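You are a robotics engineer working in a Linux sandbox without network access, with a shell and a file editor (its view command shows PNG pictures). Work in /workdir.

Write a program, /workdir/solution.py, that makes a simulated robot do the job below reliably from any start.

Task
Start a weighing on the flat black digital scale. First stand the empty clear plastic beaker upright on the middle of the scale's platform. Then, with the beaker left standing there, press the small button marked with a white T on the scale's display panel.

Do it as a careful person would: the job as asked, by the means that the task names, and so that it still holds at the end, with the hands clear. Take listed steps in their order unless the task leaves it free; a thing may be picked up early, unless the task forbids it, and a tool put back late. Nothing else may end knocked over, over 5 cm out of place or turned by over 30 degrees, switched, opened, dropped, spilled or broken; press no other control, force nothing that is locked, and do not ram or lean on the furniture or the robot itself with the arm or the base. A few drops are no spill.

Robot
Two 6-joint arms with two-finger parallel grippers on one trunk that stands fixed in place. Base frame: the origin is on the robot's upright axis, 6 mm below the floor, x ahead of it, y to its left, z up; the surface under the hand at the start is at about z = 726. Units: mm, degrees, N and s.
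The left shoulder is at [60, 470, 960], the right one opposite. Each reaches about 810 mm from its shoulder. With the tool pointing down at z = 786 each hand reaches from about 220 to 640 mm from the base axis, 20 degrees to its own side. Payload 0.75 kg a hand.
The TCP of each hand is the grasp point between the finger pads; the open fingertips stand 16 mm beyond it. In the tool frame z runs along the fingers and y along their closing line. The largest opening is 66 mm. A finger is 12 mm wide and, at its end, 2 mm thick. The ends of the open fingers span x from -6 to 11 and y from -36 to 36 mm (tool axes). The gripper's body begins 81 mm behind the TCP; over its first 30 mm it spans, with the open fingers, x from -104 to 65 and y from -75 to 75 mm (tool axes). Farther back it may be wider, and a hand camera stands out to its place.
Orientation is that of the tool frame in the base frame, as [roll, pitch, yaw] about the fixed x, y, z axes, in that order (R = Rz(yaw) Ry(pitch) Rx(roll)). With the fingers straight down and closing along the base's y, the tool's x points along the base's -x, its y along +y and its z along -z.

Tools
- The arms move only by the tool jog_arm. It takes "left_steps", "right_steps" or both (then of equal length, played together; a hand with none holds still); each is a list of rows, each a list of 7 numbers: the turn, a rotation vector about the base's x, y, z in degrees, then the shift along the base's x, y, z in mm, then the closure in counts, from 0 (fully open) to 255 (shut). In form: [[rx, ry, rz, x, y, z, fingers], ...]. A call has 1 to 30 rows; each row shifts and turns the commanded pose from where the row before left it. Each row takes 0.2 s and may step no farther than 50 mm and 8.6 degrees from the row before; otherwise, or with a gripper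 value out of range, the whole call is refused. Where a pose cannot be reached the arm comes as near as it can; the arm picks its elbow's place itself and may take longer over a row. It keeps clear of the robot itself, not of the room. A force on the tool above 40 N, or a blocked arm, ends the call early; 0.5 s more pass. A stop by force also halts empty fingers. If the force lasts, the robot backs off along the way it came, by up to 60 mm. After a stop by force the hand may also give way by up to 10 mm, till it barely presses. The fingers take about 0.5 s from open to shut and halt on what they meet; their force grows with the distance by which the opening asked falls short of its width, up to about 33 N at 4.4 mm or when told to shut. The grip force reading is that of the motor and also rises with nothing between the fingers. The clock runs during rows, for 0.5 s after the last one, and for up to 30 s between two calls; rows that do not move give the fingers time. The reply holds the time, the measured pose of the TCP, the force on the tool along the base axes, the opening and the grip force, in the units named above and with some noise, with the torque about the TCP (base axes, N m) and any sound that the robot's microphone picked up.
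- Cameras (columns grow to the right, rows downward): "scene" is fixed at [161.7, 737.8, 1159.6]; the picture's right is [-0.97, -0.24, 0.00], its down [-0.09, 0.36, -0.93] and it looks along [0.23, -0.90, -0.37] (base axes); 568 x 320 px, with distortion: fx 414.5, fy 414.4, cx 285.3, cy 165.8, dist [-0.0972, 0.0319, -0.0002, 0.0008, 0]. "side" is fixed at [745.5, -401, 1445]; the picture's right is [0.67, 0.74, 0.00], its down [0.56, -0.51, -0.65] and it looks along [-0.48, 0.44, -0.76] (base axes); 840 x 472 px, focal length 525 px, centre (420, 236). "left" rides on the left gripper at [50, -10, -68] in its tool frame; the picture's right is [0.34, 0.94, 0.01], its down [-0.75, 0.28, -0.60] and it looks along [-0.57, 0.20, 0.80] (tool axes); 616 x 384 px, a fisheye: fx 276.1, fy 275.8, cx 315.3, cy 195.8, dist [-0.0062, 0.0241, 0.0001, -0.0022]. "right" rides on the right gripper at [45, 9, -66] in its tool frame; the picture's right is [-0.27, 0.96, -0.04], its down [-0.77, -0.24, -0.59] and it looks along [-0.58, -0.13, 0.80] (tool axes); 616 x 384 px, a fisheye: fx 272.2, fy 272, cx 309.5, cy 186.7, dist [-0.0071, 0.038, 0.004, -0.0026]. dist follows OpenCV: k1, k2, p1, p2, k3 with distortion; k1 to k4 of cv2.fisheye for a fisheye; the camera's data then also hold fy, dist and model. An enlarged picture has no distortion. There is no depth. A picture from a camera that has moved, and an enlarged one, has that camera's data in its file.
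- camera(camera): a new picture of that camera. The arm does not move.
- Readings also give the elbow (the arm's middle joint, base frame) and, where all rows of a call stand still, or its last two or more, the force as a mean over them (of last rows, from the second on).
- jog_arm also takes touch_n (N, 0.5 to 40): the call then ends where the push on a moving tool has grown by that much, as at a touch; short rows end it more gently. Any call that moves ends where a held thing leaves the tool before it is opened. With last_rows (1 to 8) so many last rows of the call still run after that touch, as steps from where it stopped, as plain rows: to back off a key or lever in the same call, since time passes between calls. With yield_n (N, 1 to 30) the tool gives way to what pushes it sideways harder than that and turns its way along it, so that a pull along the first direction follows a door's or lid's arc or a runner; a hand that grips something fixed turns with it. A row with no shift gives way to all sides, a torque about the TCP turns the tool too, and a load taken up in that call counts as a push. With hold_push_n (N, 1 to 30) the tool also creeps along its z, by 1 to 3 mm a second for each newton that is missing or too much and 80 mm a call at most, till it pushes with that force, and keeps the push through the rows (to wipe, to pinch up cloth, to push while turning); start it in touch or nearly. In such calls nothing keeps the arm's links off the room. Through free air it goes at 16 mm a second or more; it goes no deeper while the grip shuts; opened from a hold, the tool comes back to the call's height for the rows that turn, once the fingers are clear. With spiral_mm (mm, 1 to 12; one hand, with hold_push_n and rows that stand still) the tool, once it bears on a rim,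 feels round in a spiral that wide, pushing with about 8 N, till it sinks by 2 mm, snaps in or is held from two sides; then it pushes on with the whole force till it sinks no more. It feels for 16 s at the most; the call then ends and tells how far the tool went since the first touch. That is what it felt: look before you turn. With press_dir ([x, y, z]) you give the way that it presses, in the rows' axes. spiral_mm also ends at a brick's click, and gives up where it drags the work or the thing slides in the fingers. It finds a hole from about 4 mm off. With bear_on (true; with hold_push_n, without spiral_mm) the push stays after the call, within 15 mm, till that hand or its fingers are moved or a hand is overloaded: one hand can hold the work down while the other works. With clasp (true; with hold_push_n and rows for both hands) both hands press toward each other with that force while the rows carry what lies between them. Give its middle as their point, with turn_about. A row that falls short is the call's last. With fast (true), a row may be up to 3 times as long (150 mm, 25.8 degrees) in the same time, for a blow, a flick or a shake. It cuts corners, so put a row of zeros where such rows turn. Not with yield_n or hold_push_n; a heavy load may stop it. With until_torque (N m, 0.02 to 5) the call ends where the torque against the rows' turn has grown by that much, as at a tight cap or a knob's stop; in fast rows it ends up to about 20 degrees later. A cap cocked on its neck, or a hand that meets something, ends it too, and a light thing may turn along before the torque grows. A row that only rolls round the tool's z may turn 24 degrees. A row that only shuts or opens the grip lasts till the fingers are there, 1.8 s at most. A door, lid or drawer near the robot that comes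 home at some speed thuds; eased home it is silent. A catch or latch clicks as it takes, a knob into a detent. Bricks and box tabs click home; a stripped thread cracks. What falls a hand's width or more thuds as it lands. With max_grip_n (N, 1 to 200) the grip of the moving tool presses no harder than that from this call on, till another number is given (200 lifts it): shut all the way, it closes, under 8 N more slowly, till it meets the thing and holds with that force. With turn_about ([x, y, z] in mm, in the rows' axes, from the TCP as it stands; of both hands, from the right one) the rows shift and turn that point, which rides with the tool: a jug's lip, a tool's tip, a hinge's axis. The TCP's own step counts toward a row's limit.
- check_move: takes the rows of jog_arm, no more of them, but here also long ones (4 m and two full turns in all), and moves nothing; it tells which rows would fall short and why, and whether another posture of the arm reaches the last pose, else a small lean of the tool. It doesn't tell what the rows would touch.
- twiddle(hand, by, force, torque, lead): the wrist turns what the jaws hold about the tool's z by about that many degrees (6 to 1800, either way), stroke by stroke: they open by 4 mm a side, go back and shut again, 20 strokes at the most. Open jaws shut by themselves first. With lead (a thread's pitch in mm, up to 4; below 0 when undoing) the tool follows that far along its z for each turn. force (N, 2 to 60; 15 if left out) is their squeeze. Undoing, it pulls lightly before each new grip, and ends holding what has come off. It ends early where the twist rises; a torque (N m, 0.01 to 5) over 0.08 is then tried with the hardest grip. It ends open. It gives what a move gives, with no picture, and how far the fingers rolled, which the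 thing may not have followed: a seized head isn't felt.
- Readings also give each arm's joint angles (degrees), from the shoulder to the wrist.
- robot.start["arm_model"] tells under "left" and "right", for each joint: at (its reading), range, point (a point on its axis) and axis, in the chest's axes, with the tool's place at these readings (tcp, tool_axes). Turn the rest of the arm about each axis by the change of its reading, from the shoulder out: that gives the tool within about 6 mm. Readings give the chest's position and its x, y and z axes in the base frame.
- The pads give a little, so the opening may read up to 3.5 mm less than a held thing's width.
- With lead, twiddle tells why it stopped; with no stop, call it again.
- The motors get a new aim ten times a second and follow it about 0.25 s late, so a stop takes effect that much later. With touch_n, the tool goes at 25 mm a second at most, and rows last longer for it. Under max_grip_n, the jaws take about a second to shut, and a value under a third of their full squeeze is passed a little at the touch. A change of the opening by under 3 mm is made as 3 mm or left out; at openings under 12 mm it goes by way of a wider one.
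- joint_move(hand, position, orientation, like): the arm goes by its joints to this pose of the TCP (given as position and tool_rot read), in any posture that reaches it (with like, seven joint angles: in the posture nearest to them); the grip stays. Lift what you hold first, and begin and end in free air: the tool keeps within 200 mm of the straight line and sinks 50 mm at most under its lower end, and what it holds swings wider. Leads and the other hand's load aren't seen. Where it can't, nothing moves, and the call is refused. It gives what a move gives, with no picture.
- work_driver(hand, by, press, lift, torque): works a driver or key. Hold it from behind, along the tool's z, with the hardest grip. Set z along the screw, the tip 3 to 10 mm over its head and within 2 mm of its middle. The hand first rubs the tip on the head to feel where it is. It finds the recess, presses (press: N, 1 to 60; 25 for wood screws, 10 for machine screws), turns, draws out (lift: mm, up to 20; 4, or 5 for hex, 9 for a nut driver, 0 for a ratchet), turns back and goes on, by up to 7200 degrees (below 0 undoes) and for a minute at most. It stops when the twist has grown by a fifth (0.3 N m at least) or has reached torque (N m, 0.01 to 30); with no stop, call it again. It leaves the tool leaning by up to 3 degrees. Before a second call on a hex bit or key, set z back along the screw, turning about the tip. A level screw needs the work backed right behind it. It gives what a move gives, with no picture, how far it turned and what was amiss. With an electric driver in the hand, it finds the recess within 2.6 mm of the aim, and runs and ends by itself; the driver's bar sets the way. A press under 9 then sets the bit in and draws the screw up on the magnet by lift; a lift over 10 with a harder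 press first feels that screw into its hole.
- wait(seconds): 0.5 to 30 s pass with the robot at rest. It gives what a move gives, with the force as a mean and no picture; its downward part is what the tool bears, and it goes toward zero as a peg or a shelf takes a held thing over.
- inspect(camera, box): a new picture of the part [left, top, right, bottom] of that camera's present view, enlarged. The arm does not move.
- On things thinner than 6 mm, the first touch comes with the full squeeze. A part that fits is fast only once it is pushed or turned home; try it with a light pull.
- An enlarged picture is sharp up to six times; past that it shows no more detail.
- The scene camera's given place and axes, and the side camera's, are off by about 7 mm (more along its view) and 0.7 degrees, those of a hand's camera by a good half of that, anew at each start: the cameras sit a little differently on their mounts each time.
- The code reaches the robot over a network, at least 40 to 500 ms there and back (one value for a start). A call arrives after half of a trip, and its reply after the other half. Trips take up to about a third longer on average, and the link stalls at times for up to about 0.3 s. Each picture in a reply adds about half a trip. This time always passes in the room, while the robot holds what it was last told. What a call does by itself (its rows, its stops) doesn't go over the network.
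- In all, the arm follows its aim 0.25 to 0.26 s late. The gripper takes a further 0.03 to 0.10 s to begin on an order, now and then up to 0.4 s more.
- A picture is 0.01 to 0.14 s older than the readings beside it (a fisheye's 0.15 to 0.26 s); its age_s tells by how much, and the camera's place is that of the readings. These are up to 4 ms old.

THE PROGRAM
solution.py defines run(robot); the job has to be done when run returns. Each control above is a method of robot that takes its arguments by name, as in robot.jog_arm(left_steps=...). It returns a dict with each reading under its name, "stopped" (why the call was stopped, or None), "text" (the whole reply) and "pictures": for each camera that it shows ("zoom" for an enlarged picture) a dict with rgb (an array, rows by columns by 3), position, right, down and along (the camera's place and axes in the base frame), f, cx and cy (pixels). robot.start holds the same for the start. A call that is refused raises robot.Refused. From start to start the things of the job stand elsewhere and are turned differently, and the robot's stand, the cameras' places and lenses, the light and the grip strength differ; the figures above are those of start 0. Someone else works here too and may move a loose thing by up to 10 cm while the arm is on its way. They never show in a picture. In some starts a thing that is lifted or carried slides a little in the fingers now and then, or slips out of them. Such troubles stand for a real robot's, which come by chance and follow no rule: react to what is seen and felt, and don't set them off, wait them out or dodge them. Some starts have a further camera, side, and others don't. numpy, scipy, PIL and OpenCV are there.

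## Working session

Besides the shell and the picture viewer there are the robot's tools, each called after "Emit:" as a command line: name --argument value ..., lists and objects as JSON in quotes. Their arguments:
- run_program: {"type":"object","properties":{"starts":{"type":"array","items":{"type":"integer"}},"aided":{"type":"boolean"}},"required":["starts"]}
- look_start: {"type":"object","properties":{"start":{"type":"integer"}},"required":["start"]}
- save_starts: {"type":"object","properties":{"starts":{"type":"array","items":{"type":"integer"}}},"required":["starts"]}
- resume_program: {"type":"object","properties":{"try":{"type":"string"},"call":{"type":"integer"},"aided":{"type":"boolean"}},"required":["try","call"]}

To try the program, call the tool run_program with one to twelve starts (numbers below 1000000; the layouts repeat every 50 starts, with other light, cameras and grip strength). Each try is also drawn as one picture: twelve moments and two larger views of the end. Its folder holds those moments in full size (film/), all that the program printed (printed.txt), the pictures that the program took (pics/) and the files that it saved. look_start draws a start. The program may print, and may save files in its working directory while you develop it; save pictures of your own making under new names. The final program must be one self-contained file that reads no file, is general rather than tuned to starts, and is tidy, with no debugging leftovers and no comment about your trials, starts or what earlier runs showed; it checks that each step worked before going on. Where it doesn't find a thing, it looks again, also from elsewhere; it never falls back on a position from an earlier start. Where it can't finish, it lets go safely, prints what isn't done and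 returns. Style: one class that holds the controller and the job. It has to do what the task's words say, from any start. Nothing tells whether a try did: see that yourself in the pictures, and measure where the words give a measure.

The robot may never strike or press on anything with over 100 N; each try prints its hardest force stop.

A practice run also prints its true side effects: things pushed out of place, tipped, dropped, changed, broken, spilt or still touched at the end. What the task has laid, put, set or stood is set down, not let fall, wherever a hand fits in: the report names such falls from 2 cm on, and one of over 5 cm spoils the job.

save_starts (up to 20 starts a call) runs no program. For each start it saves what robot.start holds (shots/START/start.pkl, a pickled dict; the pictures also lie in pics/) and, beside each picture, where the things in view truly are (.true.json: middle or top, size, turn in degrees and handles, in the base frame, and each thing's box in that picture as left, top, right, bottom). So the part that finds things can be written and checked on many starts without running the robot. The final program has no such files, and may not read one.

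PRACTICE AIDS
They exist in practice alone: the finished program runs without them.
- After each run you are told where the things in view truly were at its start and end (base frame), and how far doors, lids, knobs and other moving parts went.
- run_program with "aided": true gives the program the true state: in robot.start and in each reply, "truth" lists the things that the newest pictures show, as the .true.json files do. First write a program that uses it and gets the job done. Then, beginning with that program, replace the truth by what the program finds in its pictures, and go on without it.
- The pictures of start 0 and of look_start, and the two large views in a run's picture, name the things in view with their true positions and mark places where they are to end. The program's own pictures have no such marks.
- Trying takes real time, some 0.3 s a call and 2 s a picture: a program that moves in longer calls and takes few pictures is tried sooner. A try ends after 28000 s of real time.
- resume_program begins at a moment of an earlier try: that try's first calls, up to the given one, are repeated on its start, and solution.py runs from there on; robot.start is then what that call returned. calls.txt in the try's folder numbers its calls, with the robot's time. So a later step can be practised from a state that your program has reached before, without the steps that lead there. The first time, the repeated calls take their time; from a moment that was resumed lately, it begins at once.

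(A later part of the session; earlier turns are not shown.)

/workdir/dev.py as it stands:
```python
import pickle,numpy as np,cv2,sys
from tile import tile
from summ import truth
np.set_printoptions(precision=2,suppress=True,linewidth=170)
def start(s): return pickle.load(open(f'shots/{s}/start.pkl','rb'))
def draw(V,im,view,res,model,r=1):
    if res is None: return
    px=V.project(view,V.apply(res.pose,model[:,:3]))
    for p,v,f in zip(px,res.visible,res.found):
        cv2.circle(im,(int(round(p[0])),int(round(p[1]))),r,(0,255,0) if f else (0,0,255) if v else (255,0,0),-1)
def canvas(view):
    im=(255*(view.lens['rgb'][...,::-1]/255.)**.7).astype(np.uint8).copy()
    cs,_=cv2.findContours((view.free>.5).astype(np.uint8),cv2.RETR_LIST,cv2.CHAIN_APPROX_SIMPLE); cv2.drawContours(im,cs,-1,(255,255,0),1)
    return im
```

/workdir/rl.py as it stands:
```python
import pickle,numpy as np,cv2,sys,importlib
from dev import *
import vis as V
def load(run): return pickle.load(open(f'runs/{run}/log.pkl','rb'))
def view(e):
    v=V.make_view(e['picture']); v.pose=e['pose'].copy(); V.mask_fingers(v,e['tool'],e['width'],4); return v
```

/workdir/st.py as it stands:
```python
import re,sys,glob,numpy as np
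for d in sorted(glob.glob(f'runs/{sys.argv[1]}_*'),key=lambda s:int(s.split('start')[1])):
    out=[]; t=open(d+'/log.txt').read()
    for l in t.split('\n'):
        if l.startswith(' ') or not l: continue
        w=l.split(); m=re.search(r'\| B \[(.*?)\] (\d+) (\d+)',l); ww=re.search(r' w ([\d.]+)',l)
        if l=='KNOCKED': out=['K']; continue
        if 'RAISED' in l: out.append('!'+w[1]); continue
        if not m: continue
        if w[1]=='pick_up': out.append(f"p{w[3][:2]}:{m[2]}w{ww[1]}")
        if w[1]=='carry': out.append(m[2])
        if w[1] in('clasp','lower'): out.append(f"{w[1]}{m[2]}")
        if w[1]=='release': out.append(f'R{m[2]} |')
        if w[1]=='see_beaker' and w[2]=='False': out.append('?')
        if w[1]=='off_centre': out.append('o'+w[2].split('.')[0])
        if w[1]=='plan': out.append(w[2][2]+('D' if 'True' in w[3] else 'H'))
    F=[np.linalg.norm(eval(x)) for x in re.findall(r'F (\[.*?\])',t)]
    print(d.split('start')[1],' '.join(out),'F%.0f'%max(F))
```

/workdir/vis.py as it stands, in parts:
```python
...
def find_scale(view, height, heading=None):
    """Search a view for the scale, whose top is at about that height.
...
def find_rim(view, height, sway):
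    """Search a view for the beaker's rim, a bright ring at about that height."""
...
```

Emit:
run_program --starts '[85,82,53,62,66,77,80]' --aided true

```text
start 85: the program ran to its end; ended at 239 s after 130 calls; force stops 0; side effects: none; picture: runs/019_start85/film.png
truly, at the start (base frame, mm): plastic beaker middle [439.0, 185.0, 757.0], turned -98.0 degrees; kitchen scale pan top [475.0, -81.0, 729.0], turned -106.0 degrees; kitchen scale tare button middle [360.0, -105.0, 730.0], slid to -0.0 (shut 0.0, open 2.0); kitchen scale middle [458.0, -76.0, 720.0], turned -106.0 degrees; tablet strip middle [581.0, 293.0, 724.0], turned -124.0 degrees; plaster pack middle [573.0, 300.0, 716.0], turned -124.0 degrees; tube cap middle [671.0, 296.0, 722.0], turned 8.0 degrees; ointment tube middle [666.0, 335.0, 717.0], turned 8.0 degrees; antiseptic bottle middle [603.0, 467.0, 726.0], turned 2.0 degrees; crepe bandage middle [717.0, 347.0, 732.0]
truly, at the end (base frame, mm): plastic beaker middle [479.0, -84.0, 775.0], turned 129.0 degrees; kitchen scale pan top [475.0, -81.0, 729.0], turned -106.0 degrees; kitchen scale tare button middle [360.0, -105.0, 730.0], slid to -0.0 (shut 0.0, open 2.0); kitchen scale middle [458.0, -76.0, 720.0], turned -106.0 degrees; plaster pack middle [573.0, 300.0, 716.0], turned -124.0 degrees; tablet strip middle [581.0, 293.0, 724.0], turned -124.0 degrees; antiseptic bottle middle [603.0, 467.0, 726.0], turned 2.0 degrees; bottle cap middle [601.0, 510.0, 726.0], turned 2.0 degrees; short tablet strip middle [621.0, 525.0, 730.0], turned 92.0 degrees; tablet strip middle [567.0, 581.0, 713.0], turned 6.0 degrees; cut tablet strip middle [634.0, 497.0, 716.0], turned -88.0 degrees; ointment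 tube middle [666.0, 335.0, 717.0], turned 8.0 degrees; first-aid box middle [685.0, 469.0, 748.0], turned -88.0 degrees; tube cap middle [671.0, 296.0, 722.0], turned 8.0 degrees; crepe bandage middle [717.0, 347.0, 732.0]; tape spool middle [626.0, 606.0, 724.0], turned -88.0 degrees
truly, parts that move: kitchen scale tare button slides from 0 (shut) to 2 (open) mm: -0 at the start, -0 to 2 on the way, -0 at the end
psi 60 [468 236 742]t86 t 46.5
Setback: the beaker was not where it had been seen
True

start 82: the program ran to its end; ended at 355 s after 142 calls; force stops 0; side effects: beaker tipped; picture: runs/019_start82/film.png
truly, at the start (base frame, mm): plastic beaker middle [475.0, -25.0, 774.0], turned 84.0 degrees; kitchen scale pan top [524.0, -158.0, 746.0], turned -79.0 degrees; kitchen scale tare button middle [433.0, -232.0, 747.0], slid to -0.0 (shut 0.0, open 2.0); sponge middle [480.0, -548.0, 742.0]; kitchen scale middle [507.0, -162.0, 737.0], turned -79.0 degrees; plaster pack middle [655.0, 244.0, 734.0], turned -73.0 degrees; tablet strip middle [666.0, 247.0, 742.0], turned -72.0 degrees
truly, at the end (base frame, mm): plastic beaker middle [280.0, 521.0, 759.0], turned -134.0 degrees; kitchen scale pan top [524.0, -158.0, 746.0], turned -79.0 degrees; kitchen scale tare button middle [433.0, -232.0, 747.0], slid to -0.0 (shut 0.0, open 2.0); sponge middle [480.0, -548.0, 742.0]; kitchen scale middle [507.0, -162.0, 737.0], turned -79.0 degrees; digital thermometer middle [518.0, -700.0, 733.0], turned -93.0 degrees
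truly, parts that move: kitchen scale tare button slides from 0 (shut) to 2 (open) mm: -0 at the start, -0 to -0 on the way, -0 at the end; thermometer button slides from 0 (shut) to 1 (open) mm: -0 at the start, -0 to -0 on the way, -0 at the end
psi 244 [280 521 759]t86 t 53.8
Setback: the beaker is nowhere to be seen
Setback: the beaker was not where it had been seen
Setback: the left arm falls short
Setback: the left arm falls short
False

start 53: the program ran to its end; ended at 208 s after 107 calls; force stops 0; side effects: none; picture: runs/019_start53/film.png
truly, at the start (base frame, mm): plastic beaker middle [468.0, 249.0, 769.0], turned -143.0 degrees; kitchen scale pan top [525.0, -49.0, 741.0], turned -104.0 degrees; kitchen scale tare button middle [411.0, -78.0, 742.0], slid to -0.0 (shut 0.0, open 2.0); kitchen scale middle [508.0, -45.0, 732.0], turned -104.0 degrees; tablet strip middle [694.0, 311.0, 736.0], turned -146.0 degrees; plaster pack middle [689.0, 321.0, 728.0], turned -147.0 degrees; tube cap middle [742.0, 327.0, 734.0], turned 6.0 degrees; sponge middle [509.0, -491.0, 737.0]; ointment tube middle [738.0, 366.0, 729.0], turned 6.0 degrees
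truly, at the end (base frame, mm): plastic beaker middle [526.0, -50.0, 787.0], turned 25.0 degrees; kitchen scale pan top [525.0, -49.0, 741.0], turned -104.0 degrees; kitchen scale tare button middle [411.0, -78.0, 742.0], slid to -0.0 (shut 0.0, open 2.0); kitchen scale middle [508.0, -45.0, 732.0], turned -104.0 degrees; plaster pack middle [689.0, 321.0, 728.0], turned -147.0 degrees; tablet strip middle [694.0, 311.0, 736.0], turned -146.0 degrees; ointment tube middle [738.0, 366.0, 729.0], turned 6.0 degrees; tablet strip middle [647.0, 615.0, 725.0], turned 4.0 degrees; tube cap middle [742.0, 327.0, 734.0], turned 6.0 degrees
truly, parts that move: kitchen scale tare button slides from 0 (shut) to 2 (open) mm: -0 at the start, -0 to 2 on the way, -0 at the end; thermometer button slides from 0 (shut) to 1 (open) mm: -0 at the start, -0 to -0 on the way, -0 at the end
psi 115 [447 311 754]t86 t 52.0
Setback: the beaker was not where it had been seen
True

start 62: the program ran to its end; ended at 184 s after 103 calls; force stops 0; side effects: none; picture: runs/019_start62/film.png
truly, at the start (base frame, mm): plastic beaker middle [467.0, 185.0, 764.0], turned -54.0 degrees; kitchen scale pan top [528.0, -50.0, 736.0], turned -84.0 degrees; kitchen scale tare button middle [430.0, -115.0, 737.0], slid to -0.0 (shut 0.0, open 2.0); kitchen scale middle [510.0, -52.0, 727.0], turned -84.0 degrees; sponge middle [551.0, -422.0, 732.0]; tablet strip middle [627.0, 352.0, 731.0], turned -129.0 degrees; plaster pack middle [619.0, 359.0, 723.0], turned -129.0 degrees
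truly, at the end (base frame, mm): plastic beaker middle [532.0, -51.0, 782.0], turned 38.0 degrees; kitchen scale pan top [528.0, -50.0, 736.0], turned -84.0 degrees; kitchen scale tare button middle [430.0, -115.0, 737.0], slid to -0.0 (shut 0.0, open 2.0); sponge middle [551.0, -422.0, 732.0]; kitchen scale middle [510.0, -52.0, 727.0], turned -84.0 degrees; digital thermometer middle [572.0, -583.0, 723.0], turned -88.0 degrees; thermometer button middle [625.0, -581.0, 728.0], slid to -0.0 (shut 0.0, open 1.0)
truly, parts that move: kitchen scale tare button slides from 0 (shut) to 2 (open) mm: -0 at the start, -0 to 2 on the way, -0 at the end; thermometer button slides from 0 (shut) to 1 (open) mm: -0 at the start, -0 to -0 on the way, -0 at the end
psi 195 [403 172 749]t86 t 50.2
Setback: the beaker was not where it had been seen
True

start 66: the program ran to its end; ended at 231 s after 104 calls; force stops 0; side effects: beaker tipped; picture: runs/019_start66/film.png
truly, at the start (base frame, mm): plastic beaker middle [438.0, 41.0, 756.0], turned -50.0 degrees; kitchen scale pan top [480.0, -130.0, 728.0], turned -82.0 degrees; kitchen scale tare button middle [385.0, -199.0, 729.0], slid to -0.0 (shut 0.0, open 2.0); kitchen scale middle [462.0, -132.0, 719.0], turned -82.0 degrees; sponge middle [522.0, -560.0, 725.0]; plaster pack middle [561.0, 273.0, 716.0], turned -94.0 degrees; tablet strip middle [572.0, 271.0, 724.0], turned -93.0 degrees; digital thermometer middle [533.0, -661.0, 715.0], turned -88.0 degrees; first-aid box lid middle [728.0, -506.0, 715.0], turned -90.0 degrees
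truly, at the end (base frame, mm): plastic beaker middle [349.0, 17.0, 741.0], turned 0.0 degrees; kitchen scale pan top [480.0, -130.0, 728.0], turned -82.0 degrees; kitchen scale tare button middle [385.0, -199.0, 729.0], slid to -0.0 (shut 0.0, open 2.0); kitchen scale middle [462.0, -132.0, 719.0], turned -82.0 degrees; plaster pack middle [561.0, 273.0, 716.0], turned -94.0 degrees; tablet strip middle [572.0, 271.0, 724.0], turned -93.0 degrees; sponge middle [522.0, -560.0, 725.0]; tube cap middle [683.0, 262.0, 721.0], turned 8.0 degrees; ointment tube middle [677.0, 301.0, 716.0], turned 8.0 degrees; digital thermometer middle [533.0, -661.0, 715.0], turned -88.0 degrees; crepe bandage middle [729.0, 312.0, 732.0]; thermometer button middle [586.0, -659.0, 720.0], slid to -0.0 (shut 0.0, open 1.0)
truly, parts that move: kitchen scale tare button slides from 0 (shut) to 2 (open) mm: -0 at the start, -0 to -0 on the way, -0 at the end; thermometer button slides from 0 (shut) to 1 (open) mm: -0 at the start, -0 to -0 on the way, -0 at the end
psi 365 [508  55 741]t86 t 71.2
Setback: the beaker was not where it had been seen
Setback: the lying beaker does not show under the hand
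Setback: the lying beaker does not show under the hand
Setback: the lying beaker does not show under the hand
False

start 77: the program ran to its end; ended at 307 s after 141 calls; force stops 0; side effects: none; picture: runs/019_start77/film.png
truly, at the start (base frame, mm): plastic beaker middle [433.0, 188.0, 773.0], turned -58.0 degrees; kitchen scale pan top [496.0, -105.0, 745.0], turned -83.0 degrees; kitchen scale tare button middle [400.0, -172.0, 746.0], slid to -0.0 (shut 0.0, open 2.0); kitchen scale middle [478.0, -107.0, 736.0], turned -83.0 degrees; plaster pack middle [588.0, 302.0, 732.0], turned -78.0 degrees; tablet strip middle [598.0, 304.0, 740.0], turned -78.0 degrees; tube cap middle [683.0, 297.0, 737.0], turned 10.0 degrees; ointment tube middle [676.0, 336.0, 732.0], turned 10.0 degrees; antiseptic bottle middle [608.0, 464.0, 742.0], turned 5.0 degrees; crepe bandage middle [727.0, 349.0, 748.0]
truly, at the end (base frame, mm): plastic beaker middle [497.0, -101.0, 791.0], turned 172.0 degrees; kitchen scale pan top [496.0, -105.0, 745.0], turned -83.0 degrees; kitchen scale tare button middle [400.0, -172.0, 746.0], slid to -0.0 (shut 0.0, open 2.0); sponge middle [526.0, -461.0, 741.0]; kitchen scale middle [478.0, -107.0, 736.0], turned -83.0 degrees; digital thermometer middle [566.0, -630.0, 731.0], turned -86.0 degrees; thermometer button middle [618.0, -626.0, 737.0], slid to -0.0 (shut 0.0, open 1.0); plaster pack middle [588.0, 302.0, 732.0], turned -78.0 degrees; tablet strip middle [598.0, 304.0, 740.0], turned -78.0 degrees
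truly, parts that move: kitchen scale tare button slides from 0 (shut) to 2 (open) mm: -0 at the start, -0 to 2 on the way, -0 at the end; thermometer button slides from 0 (shut) to 1 (open) mm: -0 at the start, -0 to -0 on the way, -0 at the end
psi 11 [504 163 758]t86 t 72.1
Setback: the beaker was not where it had been seen
True

start 80: the program ran to its end; ended at 211 s after 105 calls; force stops 0; side effects: none; picture: runs/019_start80/film.png
truly, at the start (base frame, mm): plastic beaker middle [453.0, 236.0, 765.0], turned -28.0 degrees; kitchen scale pan top [551.0, -54.0, 736.0], turned -103.0 degrees; kitchen scale tare button middle [438.0, -85.0, 738.0], slid to -0.0 (shut 0.0, open 2.0); kitchen scale middle [533.0, -50.0, 727.0], turned -103.0 degrees; tablet strip middle [609.0, 364.0, 732.0], turned -133.0 degrees; plaster pack middle [602.0, 372.0, 724.0], turned -133.0 degrees; tube cap middle [706.0, 350.0, 729.0], turned 12.0 degrees; ointment tube middle [697.0, 388.0, 724.0], turned 12.0 degrees; antiseptic bottle middle [624.0, 514.0, 734.0], turned 7.0 degrees
truly, at the end (base frame, mm): plastic beaker middle [553.0, -57.0, 783.0], turned 78.0 degrees; kitchen scale pan top [551.0, -54.0, 736.0], turned -103.0 degrees; kitchen scale tare button middle [438.0, -85.0, 738.0], slid to -0.0 (shut 0.0, open 2.0); kitchen scale middle [533.0, -50.0, 727.0], turned -103.0 degrees; tablet strip middle [609.0, 364.0, 732.0], turned -133.0 degrees; plaster pack middle [602.0, 372.0, 724.0], turned -133.0 degrees; antiseptic bottle middle [624.0, 514.0, 734.0], turned 7.0 degrees; bottle cap middle [619.0, 557.0, 734.0], turned 7.0 degrees; short tablet strip middle [638.0, 573.0, 737.0], turned 96.0 degrees; ointment tube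 middle [697.0, 388.0, 724.0], turned 12.0 degrees; cut tablet strip middle [653.0, 547.0, 724.0], turned -83.0 degrees; tube cap middle [706.0, 350.0, 729.0], turned 12.0 degrees; tablet strip middle [579.0, 626.0, 721.0], turned 10.0 degrees; vitamin strip middle [685.0, 507.0, 724.0], turned -83.0 degrees; first-aid box middle [706.0, 523.0, 755.0], turned -83.0 degrees; sponge middle [541.0, -441.0, 733.0]
truly, parts that move: kitchen scale tare button slides from 0 (shut) to 2 (open) mm: -0 at the start, -0 to 2 on the way, -0 at the end; thermometer button slides from 0 (shut) to 1 (open) mm: -0 at the start, -0 to -0 on the way, -0 at the end
psi 180 [397 244 749]t86 t 49.2
Setback: the beaker was not where it had been seen
True
```

```bash
cd /workdir && python st.py 019
```

```text
53 K lH !pick_up clasp87 lower1 R0 | rD p35:2w6.9 4 1 3 1 R0 | oNoneN o1F o1F oNoneN F30
62 K lH !pick_up clasp87 lower13 R0 | rD p35:2w6.2 3 2 1 1 R0 | o2F o2F o3F o2T F27
66 K rD !pick_up clasp86 lower91 R86 | !clasp !stand_up !clasp !stand_up !clasp !stand_up F30
77 K lH ? !pick_up clasp87 lower88 R86 | clasp87 lower10 R0 | rD p35:1w6.1 1 1 2 2 R0 | o1F o1F o1F o1T F29
80 K lH !pick_up clasp87 lower18 R0 | rD p35:2w5.9 2 1 2 3 R0 | o4F o4F o4F oNoneN F29
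82 K rD ? ? ? ? ? ? ? ? ? ? ? ? ? ? ? ? !search !pick_up rD ? ? ? ? ? ? ? ? ? ? ? ? ? !pick_up !clasp !stand_up !clasp !stand_up F30
85 K lH ? !pick_up clasp86 lower87 R86 | clasp86 lower5 R0 | rD p35:1w5.7 0 9 2 1 R0 | o5F o5F o5F oNoneN F24
```

```bash
cd /workdir && cat > t6.py <<'E'
from rl import *
from vis import *
import rl
ims=[]
for r in ('019_start53','019_start80','019_start85'):
    e=[e for e in load(r) if e['tag']=='off_centre'][-1]; v=rl.view(e); h=e['scale'][2,3]
    print(r,e['hand'],e['tag'],bool(find_scale(v,h)),bool(find_rim(v,h+91,3.))); ims.append(canvas(v))
L=load('019_start66'); k=[i for i,e in enumerate(L) if e['tag']=='clasp']
ims+=[canvas(rl.view(L[i])) for i in (k[-2]-1,k[-2],k[-1])]
ims=[cv2.resize(i,None,fx=.7,fy=.7,interpolation=cv2.INTER_AREA) for i in ims]
cv2.imwrite('/tmp/o.png',np.vstack([np.hstack(ims[:3]),np.hstack(ims[3:])]))
E
python t6.py; python t7.py 019_start66 | tail -7 | cut -c1-110; sed 's/ P \[.*//; s/  */ /g' runs/019_start80/log.txt | tail -14 | cut -c1-150
```

```text
019_start53 left off_centre True False
019_start80 left off_centre True False
019_start85 left off_centre True False
66 22 d203 | [27 10 10] -57 sc0.19 m0.24 rim0.12 | [ 29 -27   4] -57 sc0.16 m0.39 rim0.40 | [ 25 -19   9] 123 
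66 23 d338 | [ -4 -10   6] 92 sc0.39 m0.71 rim0.77 | [  7 -13   7] -90 sc0.00 m0.19 rim0.25
66 24 d300 | [ 6 -5  5] 93 sc0.36 m0.62 rim0.85 | [ 6 -5  5] 93 sc0.35 m0.64 rim0.85 | [37 -3  9] 93 sc0.17 m0
66 25 d202 | [31  4  9] -58 sc0.18 m0.29 rim0.21 | [29 -8  8] -57 sc0.11 m0.27 rim0.27 | [ 22 -30   8] 130 sc0
66 26 d339 | [  0 -11   5] 92 sc0.37 m0.67 rim0.73 | [ -3 -11  14] -89 sc0.20 m0.47 rim0.21 | [  2 -12  16] -8
66 27 d316 | [ 8 -6  7] 93 sc0.36 m0.69 rim0.90 | [11 -3  6] -87 sc0.33 m0.65 rim0.38 | [ 6 -3  5] -87 sc0.33 
66 28 d200 | [31  6  8] -57 sc0.17 m0.29 rim0.19 | [ 2 20  8] 92 sc0.16 m0.28 rim0.19 | [14  9 13] -73 sc0.15 
 . r [441.4 -76.4 816.5] [-0.1 0.1 -0. 6.3 0.4 -7.6] F [-3.0, -1.5, -7.7] [-16.4 53.3 156.2] | B [553, -57, 783] 0 736
 . r [446.9 -69.3 890.6] [ 0.8 -0.4 -0.1 5.5 7.1 3.5] F [-1.1, -1.6, -8.1] [-14.4 63.3 152.8] | B [553, -57, 783] 0 736
 . r [ 395.1 -378.4 1016.5] [-3. 4.2 -0.3 5. 1.5 16.6] F [10.4, 3.8, 1.3] [ -3.4 65.9 160.4] | B [553, -57, 783] 0 736
199.6 press_tare | B [553, -57, 783] 0 736
 look 30 left 0.99
199.6 off_centre NoneN | B [553, -57, 783] 0 736
 . l [ 392. 378.1 1011.5] [-1.4 -1.2 0.2 1.9 -2. 11.6] F [13.5, -3.5, 2.5] [ 8.3 65.8 151.5] | B [553, -57, 783] 0 736
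 . r [518.6 -54.4 950.5] [ 3. 0.1 -3.5 2.8 -3. -7.6] F [-14.6, -11.7, -0.1] [ 12.5 41.8 148.6] | B [553, -57, 783] 0 736
 look 31 right 0.97
207.8 search | B [553, -57, 783] 0 736
207.8 overview goal [547. -38.4 728. ] lev [[-0.5, -2.3], [5.8, 5.7]] | B [553, -57, 783] 0 736
207.8 see_beaker True [547.8 -41.4 776.8] 215 1.00 | B [553, -57, 783] 0 736
207.8 beaker_stands True [3.3 0.7 3.8] | B [553, -57, 783] 0 736
 look 32 right 0.97
```

View /tmp/o.png

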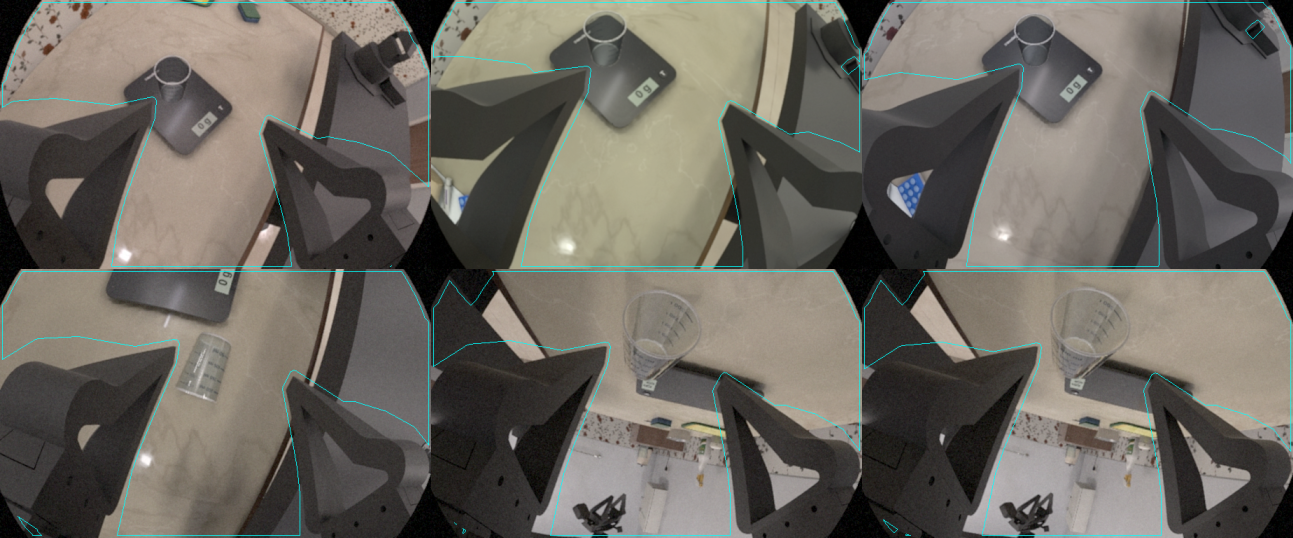

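```bash
cd /workdir && wc -l vis.py job.py wrap.py && cat vis.py
```

```text
  458 vis.py
  620 job.py
   54 wrap.py
 1132 total
"""Stand the plastic beaker on the scale's platform, then press the tare button."""
from types import SimpleNamespace

import cv2
import numpy as np
from scipy import ndimage
from scipy.spatial.transform import Rotation

UP = np.array([0.0, 0.0, 1.0])
COUNTER_GUESS = 726.0  # nominal height, only to begin the first search

# The scale in its own frame: origin in the middle of its top, y away from the display.
SCALE_HALF = np.array([85.0, 110.0])
SCALE_CORNER = 20.0
SCALE_HEIGHT = 18.0
DISPLAY = np.array([0.0, -87.6, 0.0])
DISPLAY_HALF = np.array([30.5, 12.4])
BUTTON = np.array([55.0, -86.3, 2.6])
PLATFORM = np.array([0.0, 18.0, 0.0])

# The beaker in its own frame: origin in the middle of its rim, z up.
RIM_RADIUS = 33.0
RIM_HEIGHT = 91.0
FOOT_RADIUS = 27.0
FLOOR_DEPTH = 89.0
MIDDLE = np.array([0.0, 0.0, -50.0])
LYING = 86.0  # its tilt when it lies on its side

# The arms. TIP is the middle of the fingertips in the tool frame.
SIDES = {"left": 1.0, "right": -1.0}
OTHER = {"left": "right", "right": "left"}
JOINTS = [0, 1, 3, 4, 5, 6]
TIP = np.array([4.0, 0.0, 16.0])
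HAND_LENGTH = 200.0
STRETCH = 560.0  # from shoulder to wrist; farther out, joint friction reads as a large force
OVERSTRETCH = 25.0
OPEN = 66.0

# The pinch on the beaker's wall: leans of the tool, the depth under the rim at each, opening and squeeze.
LEANS = (35.0, 42.0, 50.0)
PINCH_DEPTHS = (16.0, 13.0, 10.0)
STRADDLE = 36.0
SQUEEZE = 20.0
CLEARANCE = 22.0  # of the carried beaker over the scale's top

# How far a guess of the scale's pose may be off (degrees, then mm): at first sight, and once seen.
UNKNOWN = (3, 3, 30, 50, 50, 50)
TRACKED = (1, 1, 10, 30, 30, 4)


def unit(v):
    return v / np.linalg.norm(v, axis=-1, keepdims=True)


def turn(degrees):
    """Rotation matrix of a rotation vector given in degrees."""
    return Rotation.from_rotvec(np.asarray(degrees, float), degrees=True).as_matrix()


def frame(rotation, origin):
    pose = np.eye(4)
    pose[:3, :3], pose[:3, 3] = rotation, origin
    return pose


def apply(pose, points):
    return np.asarray(points, float) @ pose[:3, :3].T + pose[:3, 3]


def moved(pose, step):
    """A pose after a step: a rotation vector about its origin, then a shift, both in base axes."""
    return frame(turn(step[:3]) @ pose[:3, :3], pose[:3, 3] + step[3:])


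def difference(pose, start):
    """The step that takes start to pose."""
    spin = Rotation.from_matrix(pose[:3, :3] @ start[:3, :3].T).as_rotvec(degrees=True)
    return np.r_[spin, pose[:3, 3] - start[:3, 3]]


def raised(pose, height):
    return frame(pose[:3, :3], pose[:3, 3] + height * UP)


def swing(a, b):
    """Rotation vector, in degrees, of the shortest turn from direction a to direction b."""
    axis = np.cross(a, b)
    sine = np.linalg.norm(axis)
    return axis / max(sine, 1e-9) * np.degrees(np.arctan2(sine, a @ b))


def trace(corners, step):
    """Rows of [point, tangent] along a polyline that has its bright side on the left."""
    corners = np.asarray(corners, float)
    rows = []
    for a, b in zip(corners[:-1], corners[1:]):
        count = max(1, round(np.linalg.norm(b - a) / step))
        rows += [np.r_[a + (b - a) * (i + 0.5) / count, unit(b - a)] for i in range(count)]
    return np.array(rows)


def ring(radius, height, count):
    a = np.linspace(0, 2 * np.pi, count, endpoint=False)
    return np.c_[radius * np.cos(a), radius * np.sin(a), np.full(count, height),
                 -np.sin(a), np.cos(a), np.zeros(count)]


def scale_outline():
    corners = []
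    for quarter, signs in enumerate([(1, 1), (1, -1), (-1, -1), (-1, 1)]):
        for a in np.radians(np.linspace(90, 0, 4) - 90 * quarter):
            xy = (SCALE_HALF - SCALE_CORNER) * signs + SCALE_CORNER * np.array([np.cos(a), np.sin(a)])
            corners.append([*xy, -1.5])
    return trace(corners + corners[:1], 6.0)


def display_outline():
    signs = [(-1, -1), (1, -1), (1, 1), (-1, 1), (-1, -1)]
    return trace([DISPLAY + np.r_[DISPLAY_HALF * s, 0] for s in signs], 4.0)


def finger_outline(width):
    """Silhouette of both fingers near their tips, in the tool frame."""
    side = np.array([[12.5, 11.1, -4], [9.2, 0, 16], [-1.2, 0, 16], [-8.0, 1.8, -4]]) + [0, width / 2, 0]
    return np.vstack([trace(side * [1, -1, 1], 1.5), trace(side[::-1], 1.5)])


SCALE_EDGES = scale_outline()
DISPLAY_EDGES = display_outline()
RIM = ring(RIM_RADIUS, 0.0, 90)
ENDS = np.array([ring(RIM_RADIUS, 0.0, 48), ring(FOOT_RADIUS, -FLOOR_DEPTH, 48)])


def project(view, points):
    """Pixels at which base-frame points show in a view."""
    lens = view.lens
    x, y, z = np.moveaxis((np.asarray(points, float) - view.pose[:3, 3]) @ view.pose[:3, :3], -1, 0)
    k = lens.get("dist")
    if lens.get("model") == "fisheye":
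        r = np.hypot(x, y) + 1e-9
        t = np.minimum(np.arctan2(r, z), 1.6)
        gain = t * np.polyval([k[3], k[2], k[1], k[0], 1], t * t) / r
        u, v = x * gain, y * gain
    else:
        u, v = x / np.maximum(z, 1.0), y / np.maximum(z, 1.0)
        if k is not None:
            r2 = u * u + v * v
            gain = np.polyval([k[4], k[1], k[0], 1], r2)
            u, v = (u * gain + 2 * k[2] * u * v + k[3] * (r2 + 2 * u * u),
                    v * gain + 2 * k[3] * u * v + k[2] * (r2 + 2 * v * v))
    return np.stack([lens["cx"] + lens["f"] * u, lens["cy"] + lens.get("fy", lens["f"]) * v], -1)


def sample(image, pixels):
    grid = np.clip(pixels, -9, 9999).astype(np.float32).reshape(len(pixels), -1, 2)
    return cv2.remap(image, grid, None, cv2.INTER_LINEAR).reshape(pixels.shape[:-1])


def make_view(picture):
    """A picture with its camera's pose and a mask of the pixels that show the room."""
    u, _, vt = np.linalg.svd(np.array([picture["right"], picture["down"], picture["along"]], float).T)
    rgb = np.asarray(picture["rgb"], np.float32)
    rows, columns = np.indices(rgb.shape[:2])
    free = np.ones(rgb.shape[:2], np.float32)
    if picture.get("model") == "fisheye":
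        radius = np.hypot(columns - picture["cx"], rows - picture["cy"])
        black = cv2.blur(rgb.max(2), (5, 5)) < 9
        free[ndimage.binary_dilation(black & (radius > 0.46 * rgb.shape[1]), iterations=7)] = 0
    free[:3] = free[-3:] = free[:, :3] = free[:, -3:] = 0
    return SimpleNamespace(lens=picture, pose=frame(u @ vt, picture["position"]),
                           grey=rgb.mean(2), blue=rgb @ np.float32([0, 0.25, 0.75]), free=free)


def mask_fingers(view, tool, width, margin):
    """Strike the fingers, as a chain of boxes from tip to root, from the view's mask."""
    sections = [(16, -1.2, 9.2, 0, 0.5), (-18, -13, 15, 3, 19), (-28, -16, 24, 4, 24),
                (-40, -20, 28, 5, 28), (-70, -30, 28, 5, 34)]
    for side in (-1, 1):
        boxes = [[(x, side * (width / 2 + y), z) for x in np.linspace(x0, x1, 3) for y in (y0, y1)]
                 for z, x0, x1, y0, y1 in sections]
        for near, far in zip(boxes[:-1], boxes[1:]):
            hull = cv2.convexHull(project(view, apply(tool, near + far)).astype(np.int32))
            cv2.fillConvexPoly(view.free, hull, 0)
            cv2.polylines(view.free, [hull], True, 0, 2 * margin)


def image_normals(view, pose, model):
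    pixels = project(view, apply(pose, model[:, :3]))
    tangents = unit(project(view, apply(pose, model[:, :3] + 0.5 * model[:, 3:])) - pixels + 1e-9)
    return pixels, tangents[:, ::-1] * [1, -1]


def seek(view, pose, model, reach, line):
    """Look across each model point for a dark-to-bright edge, or for a bright line that wide.

    Returns the pixels found, the directions searched, and which points were in view and found.
    """
    pixels, normals = image_normals(view, pose, model)
    sigma = 1.0
    if line:
        distance = np.linalg.norm(pose[:3, 3] - view.pose[:3, 3])
        sigma = float(np.clip(0.45 * line * view.lens["f"] / distance, 1.0, 5.0))
    steps = np.arange(-round(2 * reach + 6 * sigma), round(2 * reach + 6 * sigma) + 1) / 2
    across = pixels[:, None] + steps[None, :, None] * normals[:, None]
    along = (normals[:, ::-1] * [1, -1])[:, None]
    profile = np.mean([sample(view.blue if line else view.grey, across + k * sigma * along)
                       for k in (-1, 0, 1)], 0)
    smooth = ndimage.gaussian_filter1d(profile, 2 * sigma, axis=1)
    if line:
        flank = round(3 * sigma)
        fine = ndimage.gaussian_filter1d(profile, sigma, axis=1)
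        strength = (fine - np.maximum(np.roll(fine, flank, 1), np.roll(fine, -flank, 1))) / (smooth + 10)
        response = -ndimage.gaussian_filter1d(profile, 2 * sigma, axis=1, order=2)
        least = 0.025
    else:
        response = ndimage.gaussian_filter1d(profile, 2 * sigma, axis=1, order=1)
        strength = 5 * response / (smooth + 10)
        least = 0.12
    peaks = (response >= np.roll(response, 1, 1)) & (response > np.roll(response, -1, 1))
    peaks &= (np.abs(steps) <= reach) & (strength > least) & (sample(view.free, across) > 0.99)
    merit = np.where(peaks, strength * (1 - 0.5 * (steps / reach) ** 2), 0)
    index, best = np.arange(len(model)), np.clip(merit.argmax(1), 1, len(steps) - 2)
    before, at, after = (response[index, best + k] for k in (-1, 0, 1))
    offset = steps[best] + np.clip(0.25 * (after - before) / np.maximum(2 * at - before - after, 1e-6), -0.3, 0.3)
    visible = sample(view.free, pixels) > 0.99
    return pixels + offset[:, None] * normals, normals, visible, visible & (merit[index, best] > 0)


def fit(view, guess, model, reaches, doubt, line=0.0):
    """Refine a model's pose in a view, searching as many pixels wide as each of reaches says.

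    doubt tells how far off the guess may be: three angles, then three lengths.
    """
    pose = guess.copy()

    def errors(trial):
        gaps = ((project(view, apply(trial, model[found, :3])) - targets[found]) * normals[found]).sum(1)
        return np.r_[gaps, difference(trial, guess) / doubt]

    for reach in reaches:
        targets, normals, _, found = seek(view, pose, model, reach, line)
        for _ in range(3):
            error = errors(pose)
            slopes = np.array([errors(moved(pose, step)) - error for step in 0.01 * np.eye(6)]).T / 0.01
            weight = np.ones(len(error))
            weight[:-6] = 0.7 / np.sqrt(1 + (error[:-6] / (0.25 * reach)) ** 2)
            pose = moved(pose, np.linalg.lstsq(slopes * weight[:, None], -error * weight, rcond=None)[0])
    targets, normals, visible, found = seek(view, pose, model, reaches[-1], line)
    return SimpleNamespace(pose=pose, model=model, visible=visible, found=found, seen=found.mean(),
                           match=found.sum() / max(visible.sum(), 1))


def plan_view(view, image, height, centre, span, step):
    """The picture laid out on a level plane; also the plane's points and which of them show."""
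    axis = np.arange(-span, span, step)
    x, y = np.meshgrid(centre[0] + axis, centre[1] + axis)
    points = np.stack([x, y, np.full_like(x, height)], -1)
    pixels = project(view, points)
    return np.log(sample(image, pixels) + 10), points, sample(view.free, pixels) > 0.99


def correlate(maps, offsets, weights):
    """Sum of each map under a sparse template with its column of weights."""
    half = int(np.abs(offsets).max()) + 2
    cells = np.round(offsets).astype(int) + half
    total = 0
    for layer, weight in zip(maps, weights.T):
        kernel = np.zeros((2 * half + 1, 2 * half + 1), np.float32)
        np.add.at(kernel, (cells[:, 1], cells[:, 0]), weight / len(cells))
        total = total + cv2.filter2D(layer.astype(np.float32), -1, kernel, borderType=cv2.BORDER_CONSTANT)
    return total


def best_cells(scores, count, apart):
    """(layer, row, column) of the highest separate peaks in a stack of score maps."""
    top = scores.max(0)
    rows, columns = np.nonzero((top == ndimage.maximum_filter(top, apart)) & (top > 0.5 * top.max()))
    order = np.argsort(-top[rows, columns])[:count]
    return [(scores[:, r, c].argmax(), r, c) for r, c in zip(rows[order], columns[order])]


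def best_fit(fits):
    return max(filter(None, fits), key=lambda result: result.match * result.seen, default=None)


def fit_scale(view, guess, doubt):
    """The scale near a guess, or None. Edges whose side wall faces the camera are left out."""
    eye = apply(np.linalg.inv(guess), view.pose[:3, 3])
    facing = (unit(eye - SCALE_EDGES[:, :3]) * np.cross(UP, SCALE_EDGES[:, 3:])).sum(1)
    model = np.vstack([DISPLAY_EDGES, SCALE_EDGES[facing < 0.12]])
    slack = 1.8 * view.lens["f"] / max(eye[2], 80)
    result = fit(view, guess, model, np.maximum((20, 14, 9, 6, 4, 3, 2), slack), doubt)
    count = len(DISPLAY_EDGES)
    result.display = result.found[:count].mean()
    tangents = model[result.found, 3:5]
    pinned = np.linalg.eigvalsh(tangents.T @ tangents)[0] > 6
    agrees = result.match > 0.8 and result.visible[:count].mean() - result.display < 0.3
    return result if pinned and agrees else None


def find_scale(view, height, heading=None):
    """Search a view for the scale, whose top is at about that height.

    Its display must show, unless a rough heading tells which way round it lies.
    """
    level, points, shown = plan_view(view, view.grey, height, view.pose[:2, 3], 450, 3.0)
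    gy, gx = np.gradient(cv2.GaussianBlur(level, (0, 0), 0.8))
    soft = ndimage.binary_erosion(shown, iterations=2) / np.sqrt(gx * gx + gy * gy + 0.08 ** 2)
    maps = [cv2.GaussianBlur(g * soft, (0, 0), 1.2) for g in (gx, gy)]
    model = np.vstack([SCALE_EDGES, DISPLAY_EDGES])
    yaws = np.arange(0, 360, 5) if heading is None else heading + np.arange(-40, 41, 4)
    turns = [turn(yaw * UP) for yaw in yaws]
    scores = np.array([correlate(maps, (model[:, :3] @ r.T)[:, :2] / 3.0, np.cross(UP, model[:, 3:] @ r.T))
                       for r in turns])
    doubt = UNKNOWN if heading is None else TRACKED
    fits = [fit_scale(view, frame(turns[k], points[r, c]), doubt) for k, r, c in best_cells(scores, 4, 7)]
    return best_fit(f for f in fits if f and (f.display > 0.6 or heading is not None))


def fit_rim(view, guess, sway):
    """The beaker's rim near a guess whose axis is good to sway degrees, or None."""
    result = fit(view, guess, RIM, (8, 6, 4, 3, 2), (sway, sway, sway, 50, 50, 50), line=2.6)
    return result if result.match > 0.82 and result.seen > 0.35 else None


def ridges(level, shown):
    """Three maps that tell how much a bright line runs through each pixel; see ridge_weights."""
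    gy, gx = np.gradient(cv2.GaussianBlur(level, (0, 0), 1.5))
    (gxy, gxx), gyy = np.gradient(gx), np.gradient(gy, axis=0)
    soft = (ndimage.binary_erosion(shown, iterations=3) & (gxx + gyy < 0)) / np.sqrt(
        gxx ** 2 + 2 * gxy ** 2 + gyy ** 2 + 0.5 * (gx ** 2 + gy ** 2) + 0.006 ** 2)
    return [-g * soft for g in (gxx, gxy, gyy)]


def ridge_weights(x, y):
    """Weights of the ridge maps for a line with the normal (x, y)."""
    return np.array([x * x - 0.4, 2 * x * y, y * y - 0.4])


def find_rim(view, height, sway):
    """Search a view for the beaker's rim, a bright ring at about that height."""
    eye = view.pose[:3, 3]
    level, points, shown = plan_view(view, view.blue, height, eye, min(1.5 * abs(eye[2] - height) + 40, 360), 1.0)
    maps, circle = ridges(level, shown), ring(1.0, 0.0, 160)[:, :2]
    sizes = np.arange(0.8, 1.24, 0.025)
    scores = np.array([correlate(maps, circle * RIM_RADIUS * size, ridge_weights(*circle.T).T) for size in sizes])
    fits = [fit_rim(view, frame(np.eye(3), eye + (points[r, c] - eye) / sizes[k]), sway)
            for k, r, c in best_cells(scores, 4, 9)]
    return best_fit(f for f in fits if f and abs(f.pose[2, 3] - height) < 45)


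def without_rim(view, rim):
    """The view's mask less the rim, the one part of the beaker that can't be seen through."""
    band = 5 + 4 * view.lens["f"] / np.linalg.norm(rim[:3, 3] - view.pose[:3, 3])
    circle = project(view, apply(rim, RIM[:, :3])).round().astype(np.int32)
    return cv2.polylines(view.free.copy(), [circle], True, 0, int(band))


def beaker_axis(view, rim):
    """The beaker's axis, from where the ring of its floor shows under the rim, or None."""
    gy, gx = np.gradient(cv2.GaussianBlur(np.log(view.blue + 10), (0, 0), 1.0))
    soft = without_rim(view, rim) / (gx * gx + gy * gy + 0.012 ** 2)
    straight, slanted = (cv2.GaussianBlur(g * soft, (0, 0), 1.2) for g in (gx * gx - gy * gy, 2 * gx * gy))
    steps = np.arange(-30, 30.1, 0.75)
    axes = unit(np.stack(np.meshgrid(steps, steps, [FLOOR_DEPTH]), -1).reshape(-1, 3))
    circle = ring(FOOT_RADIUS, 0.0, 48)[:, :3]
    floors = circle - (axes @ circle.T)[..., None] * UP - FLOOR_DEPTH * axes[:, None]
    pixels = project(view, apply(rim, floors))
    ny, nx = np.moveaxis(unit(np.roll(pixels, 1, 1) - np.roll(pixels, -1, 1)) * [1, -1], -1, 0)
    scores = (sample(straight, pixels) * (nx * nx - ny * ny) + sample(slanted, pixels) * 2 * nx * ny).mean(1)
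    rivals = scores[axes @ axes[scores.argmax()] < np.cos(np.radians(3.5))]
    clear = scores.max() > 0.12 and scores.max() > 1.3 * rivals.max()
    return rim[:3, :3] @ axes[scores.argmax()] if clear else None


def find_beaker(view, height, sway=3.0):
    """The beaker whose rim is at about that height, or None; aligned tells if its axis was seen."""
    result = find_rim(view, height, sway)
    aligned = False
    for _ in range(2):
        axis = result and beaker_axis(view, result.pose)
        better = axis is not None and fit_rim(view, frame(turn(swing(UP, axis)), result.pose[:3, 3]), 0.2)
        if not better:
            break
        result, aligned = better, True
    if result:
        result.aligned = aligned
    return result


def ends_score(view, maps, rotation, middles):
    """How well the rings of rim and floor both show, for a beaker so turned at each of these places."""
    pixels = project(view, middles.reshape(-1, 1, 1, 3) + (ENDS[:, ::2, :3] - MIDDLE) @ rotation.T)
    y, x = np.moveaxis(unit(np.roll(pixels, 1, 2) - np.roll(pixels, -1, 2) + 1e-9) * [1, -1], -1, 0)
    rings = sum(sample(layer, pixels) * weight for layer, weight in zip(maps, ridge_weights(x, y))).mean(2)
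    return np.sqrt(np.maximum(rings, 0).prod(1)).reshape(middles.shape[:-1])


def find_lying_beaker(view, near, span, mouth=None):
    """The beaker on its side, with its middle within span of near; or None.

    A faint find counts only if its mouth points the way that is expected.
    """
    maps = ridges(np.log(view.blue + 10), view.free > 0)
    blurred = [cv2.GaussianBlur(layer, (0, 0), 1.5) for layer in maps]
    points = plan_view(view, view.blue, near[2], near, span, 4.0)[1]
    turns = [turn(yaw * UP) @ turn([0, LYING, 0]) for yaw in range(0, 360, 8)]
    fits = []
    for k, r, c in best_cells(np.array([ends_score(view, blurred, t, points) for t in turns]), 4, 3):
        for rotation in (turns[k], turn(180 * UP) @ turns[k]):
            guess = frame(rotation, points[r, c] - rotation @ MIDDLE)
            result = fit(view, guess, np.vstack(ENDS), (8, 6, 4, 3, 2), (3, 3, 10, 20, 20, 4), line=2.6)
            result.score = ends_score(view, maps, result.pose[:3, :3], apply(result.pose, MIDDLE))
            fits.append(result)
    best = max(fits, key=lambda result: result.score * (1 + result.found[:len(ENDS[0])].mean()), default=None)
    clear = best and best.score > 0.19 and best.match > 0.45
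    expected = best and best.score > 0.11 and mouth is not None and best.pose[:3, 2] @ mouth > 0.97
    return best if clear or expected else None


def shows_zero(view, scale):
    """Whether the display's figure is a lone 0; None where it can't be read."""
    x, y = np.meshgrid(np.arange(-28, 28.1, 0.5), np.arange(-4, 9.1, 0.5))
    pixels = project(view, apply(scale, DISPLAY + np.stack([x, y, 0 * x], -1)))
    face = sample(view.grey, pixels)
    blots = ndimage.label(face < 0.72 * np.percentile(face, 80))[0]
    ink = (blots > 0) & ~np.isin(blots, blots[:, [0, -1]])
    columns = np.flatnonzero(ink.mean(0) > 0.08)
    if len(columns) < 12 or sample(view.free, pixels).min() < 0.99:
        return None
    hollow = not ink[9:-9, columns[0] + 9].any()
    return bool(hollow and 25 < np.ptp(x[0, columns]) < 35)


def read_scale(view, height):
    """How far the beaker stands off the platform's middle, and whether the display shows zero.

    Each is None where the view doesn't tell.
    """
    scale, rim = find_scale(view, height), find_rim(view, height + RIM_HEIGHT, 3.0)
    if scale is None or rim is None:
        return None, None
    eye, seen = apply(np.linalg.inv(scale.pose), [view.pose[:3, 3], rim.pose[:3, 3]])
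    middle = eye + (seen - eye) * (RIM_HEIGHT - eye[2]) / (seen[2] - eye[2])
    return np.linalg.norm((middle - PLATFORM)[:2]), shows_zero(view, scale.pose)


def fit_fingers(view, tool, width):
    """Where the tool truly is in a hand camera's view, from the fingertips' silhouette."""
    model = finger_outline(width)
    level = cv2.GaussianBlur(np.log(view.grey + 10), (0, 0), 1.5)
    _, normals = image_normals(view, tool, model)
    axis = np.arange(-12, 12.1, 1.5)
    shifts = np.stack(np.meshgrid(axis, axis, axis), -1).reshape(-1, 3)
    pixels = project(view, apply(tool, model[None, :, :3] + shifts[:, None]))
    contrast = sample(level, pixels + 3 * normals) - sample(level, pixels - 3 * normals)
    guess = tool @ frame(np.eye(3), shifts[np.tanh(contrast / 0.6).mean(1).argmax()])
    return fit(view, guess, model, (5, 4, 3, 2), (0.3, 0.3, 0.3, 20, 20, 20))
```

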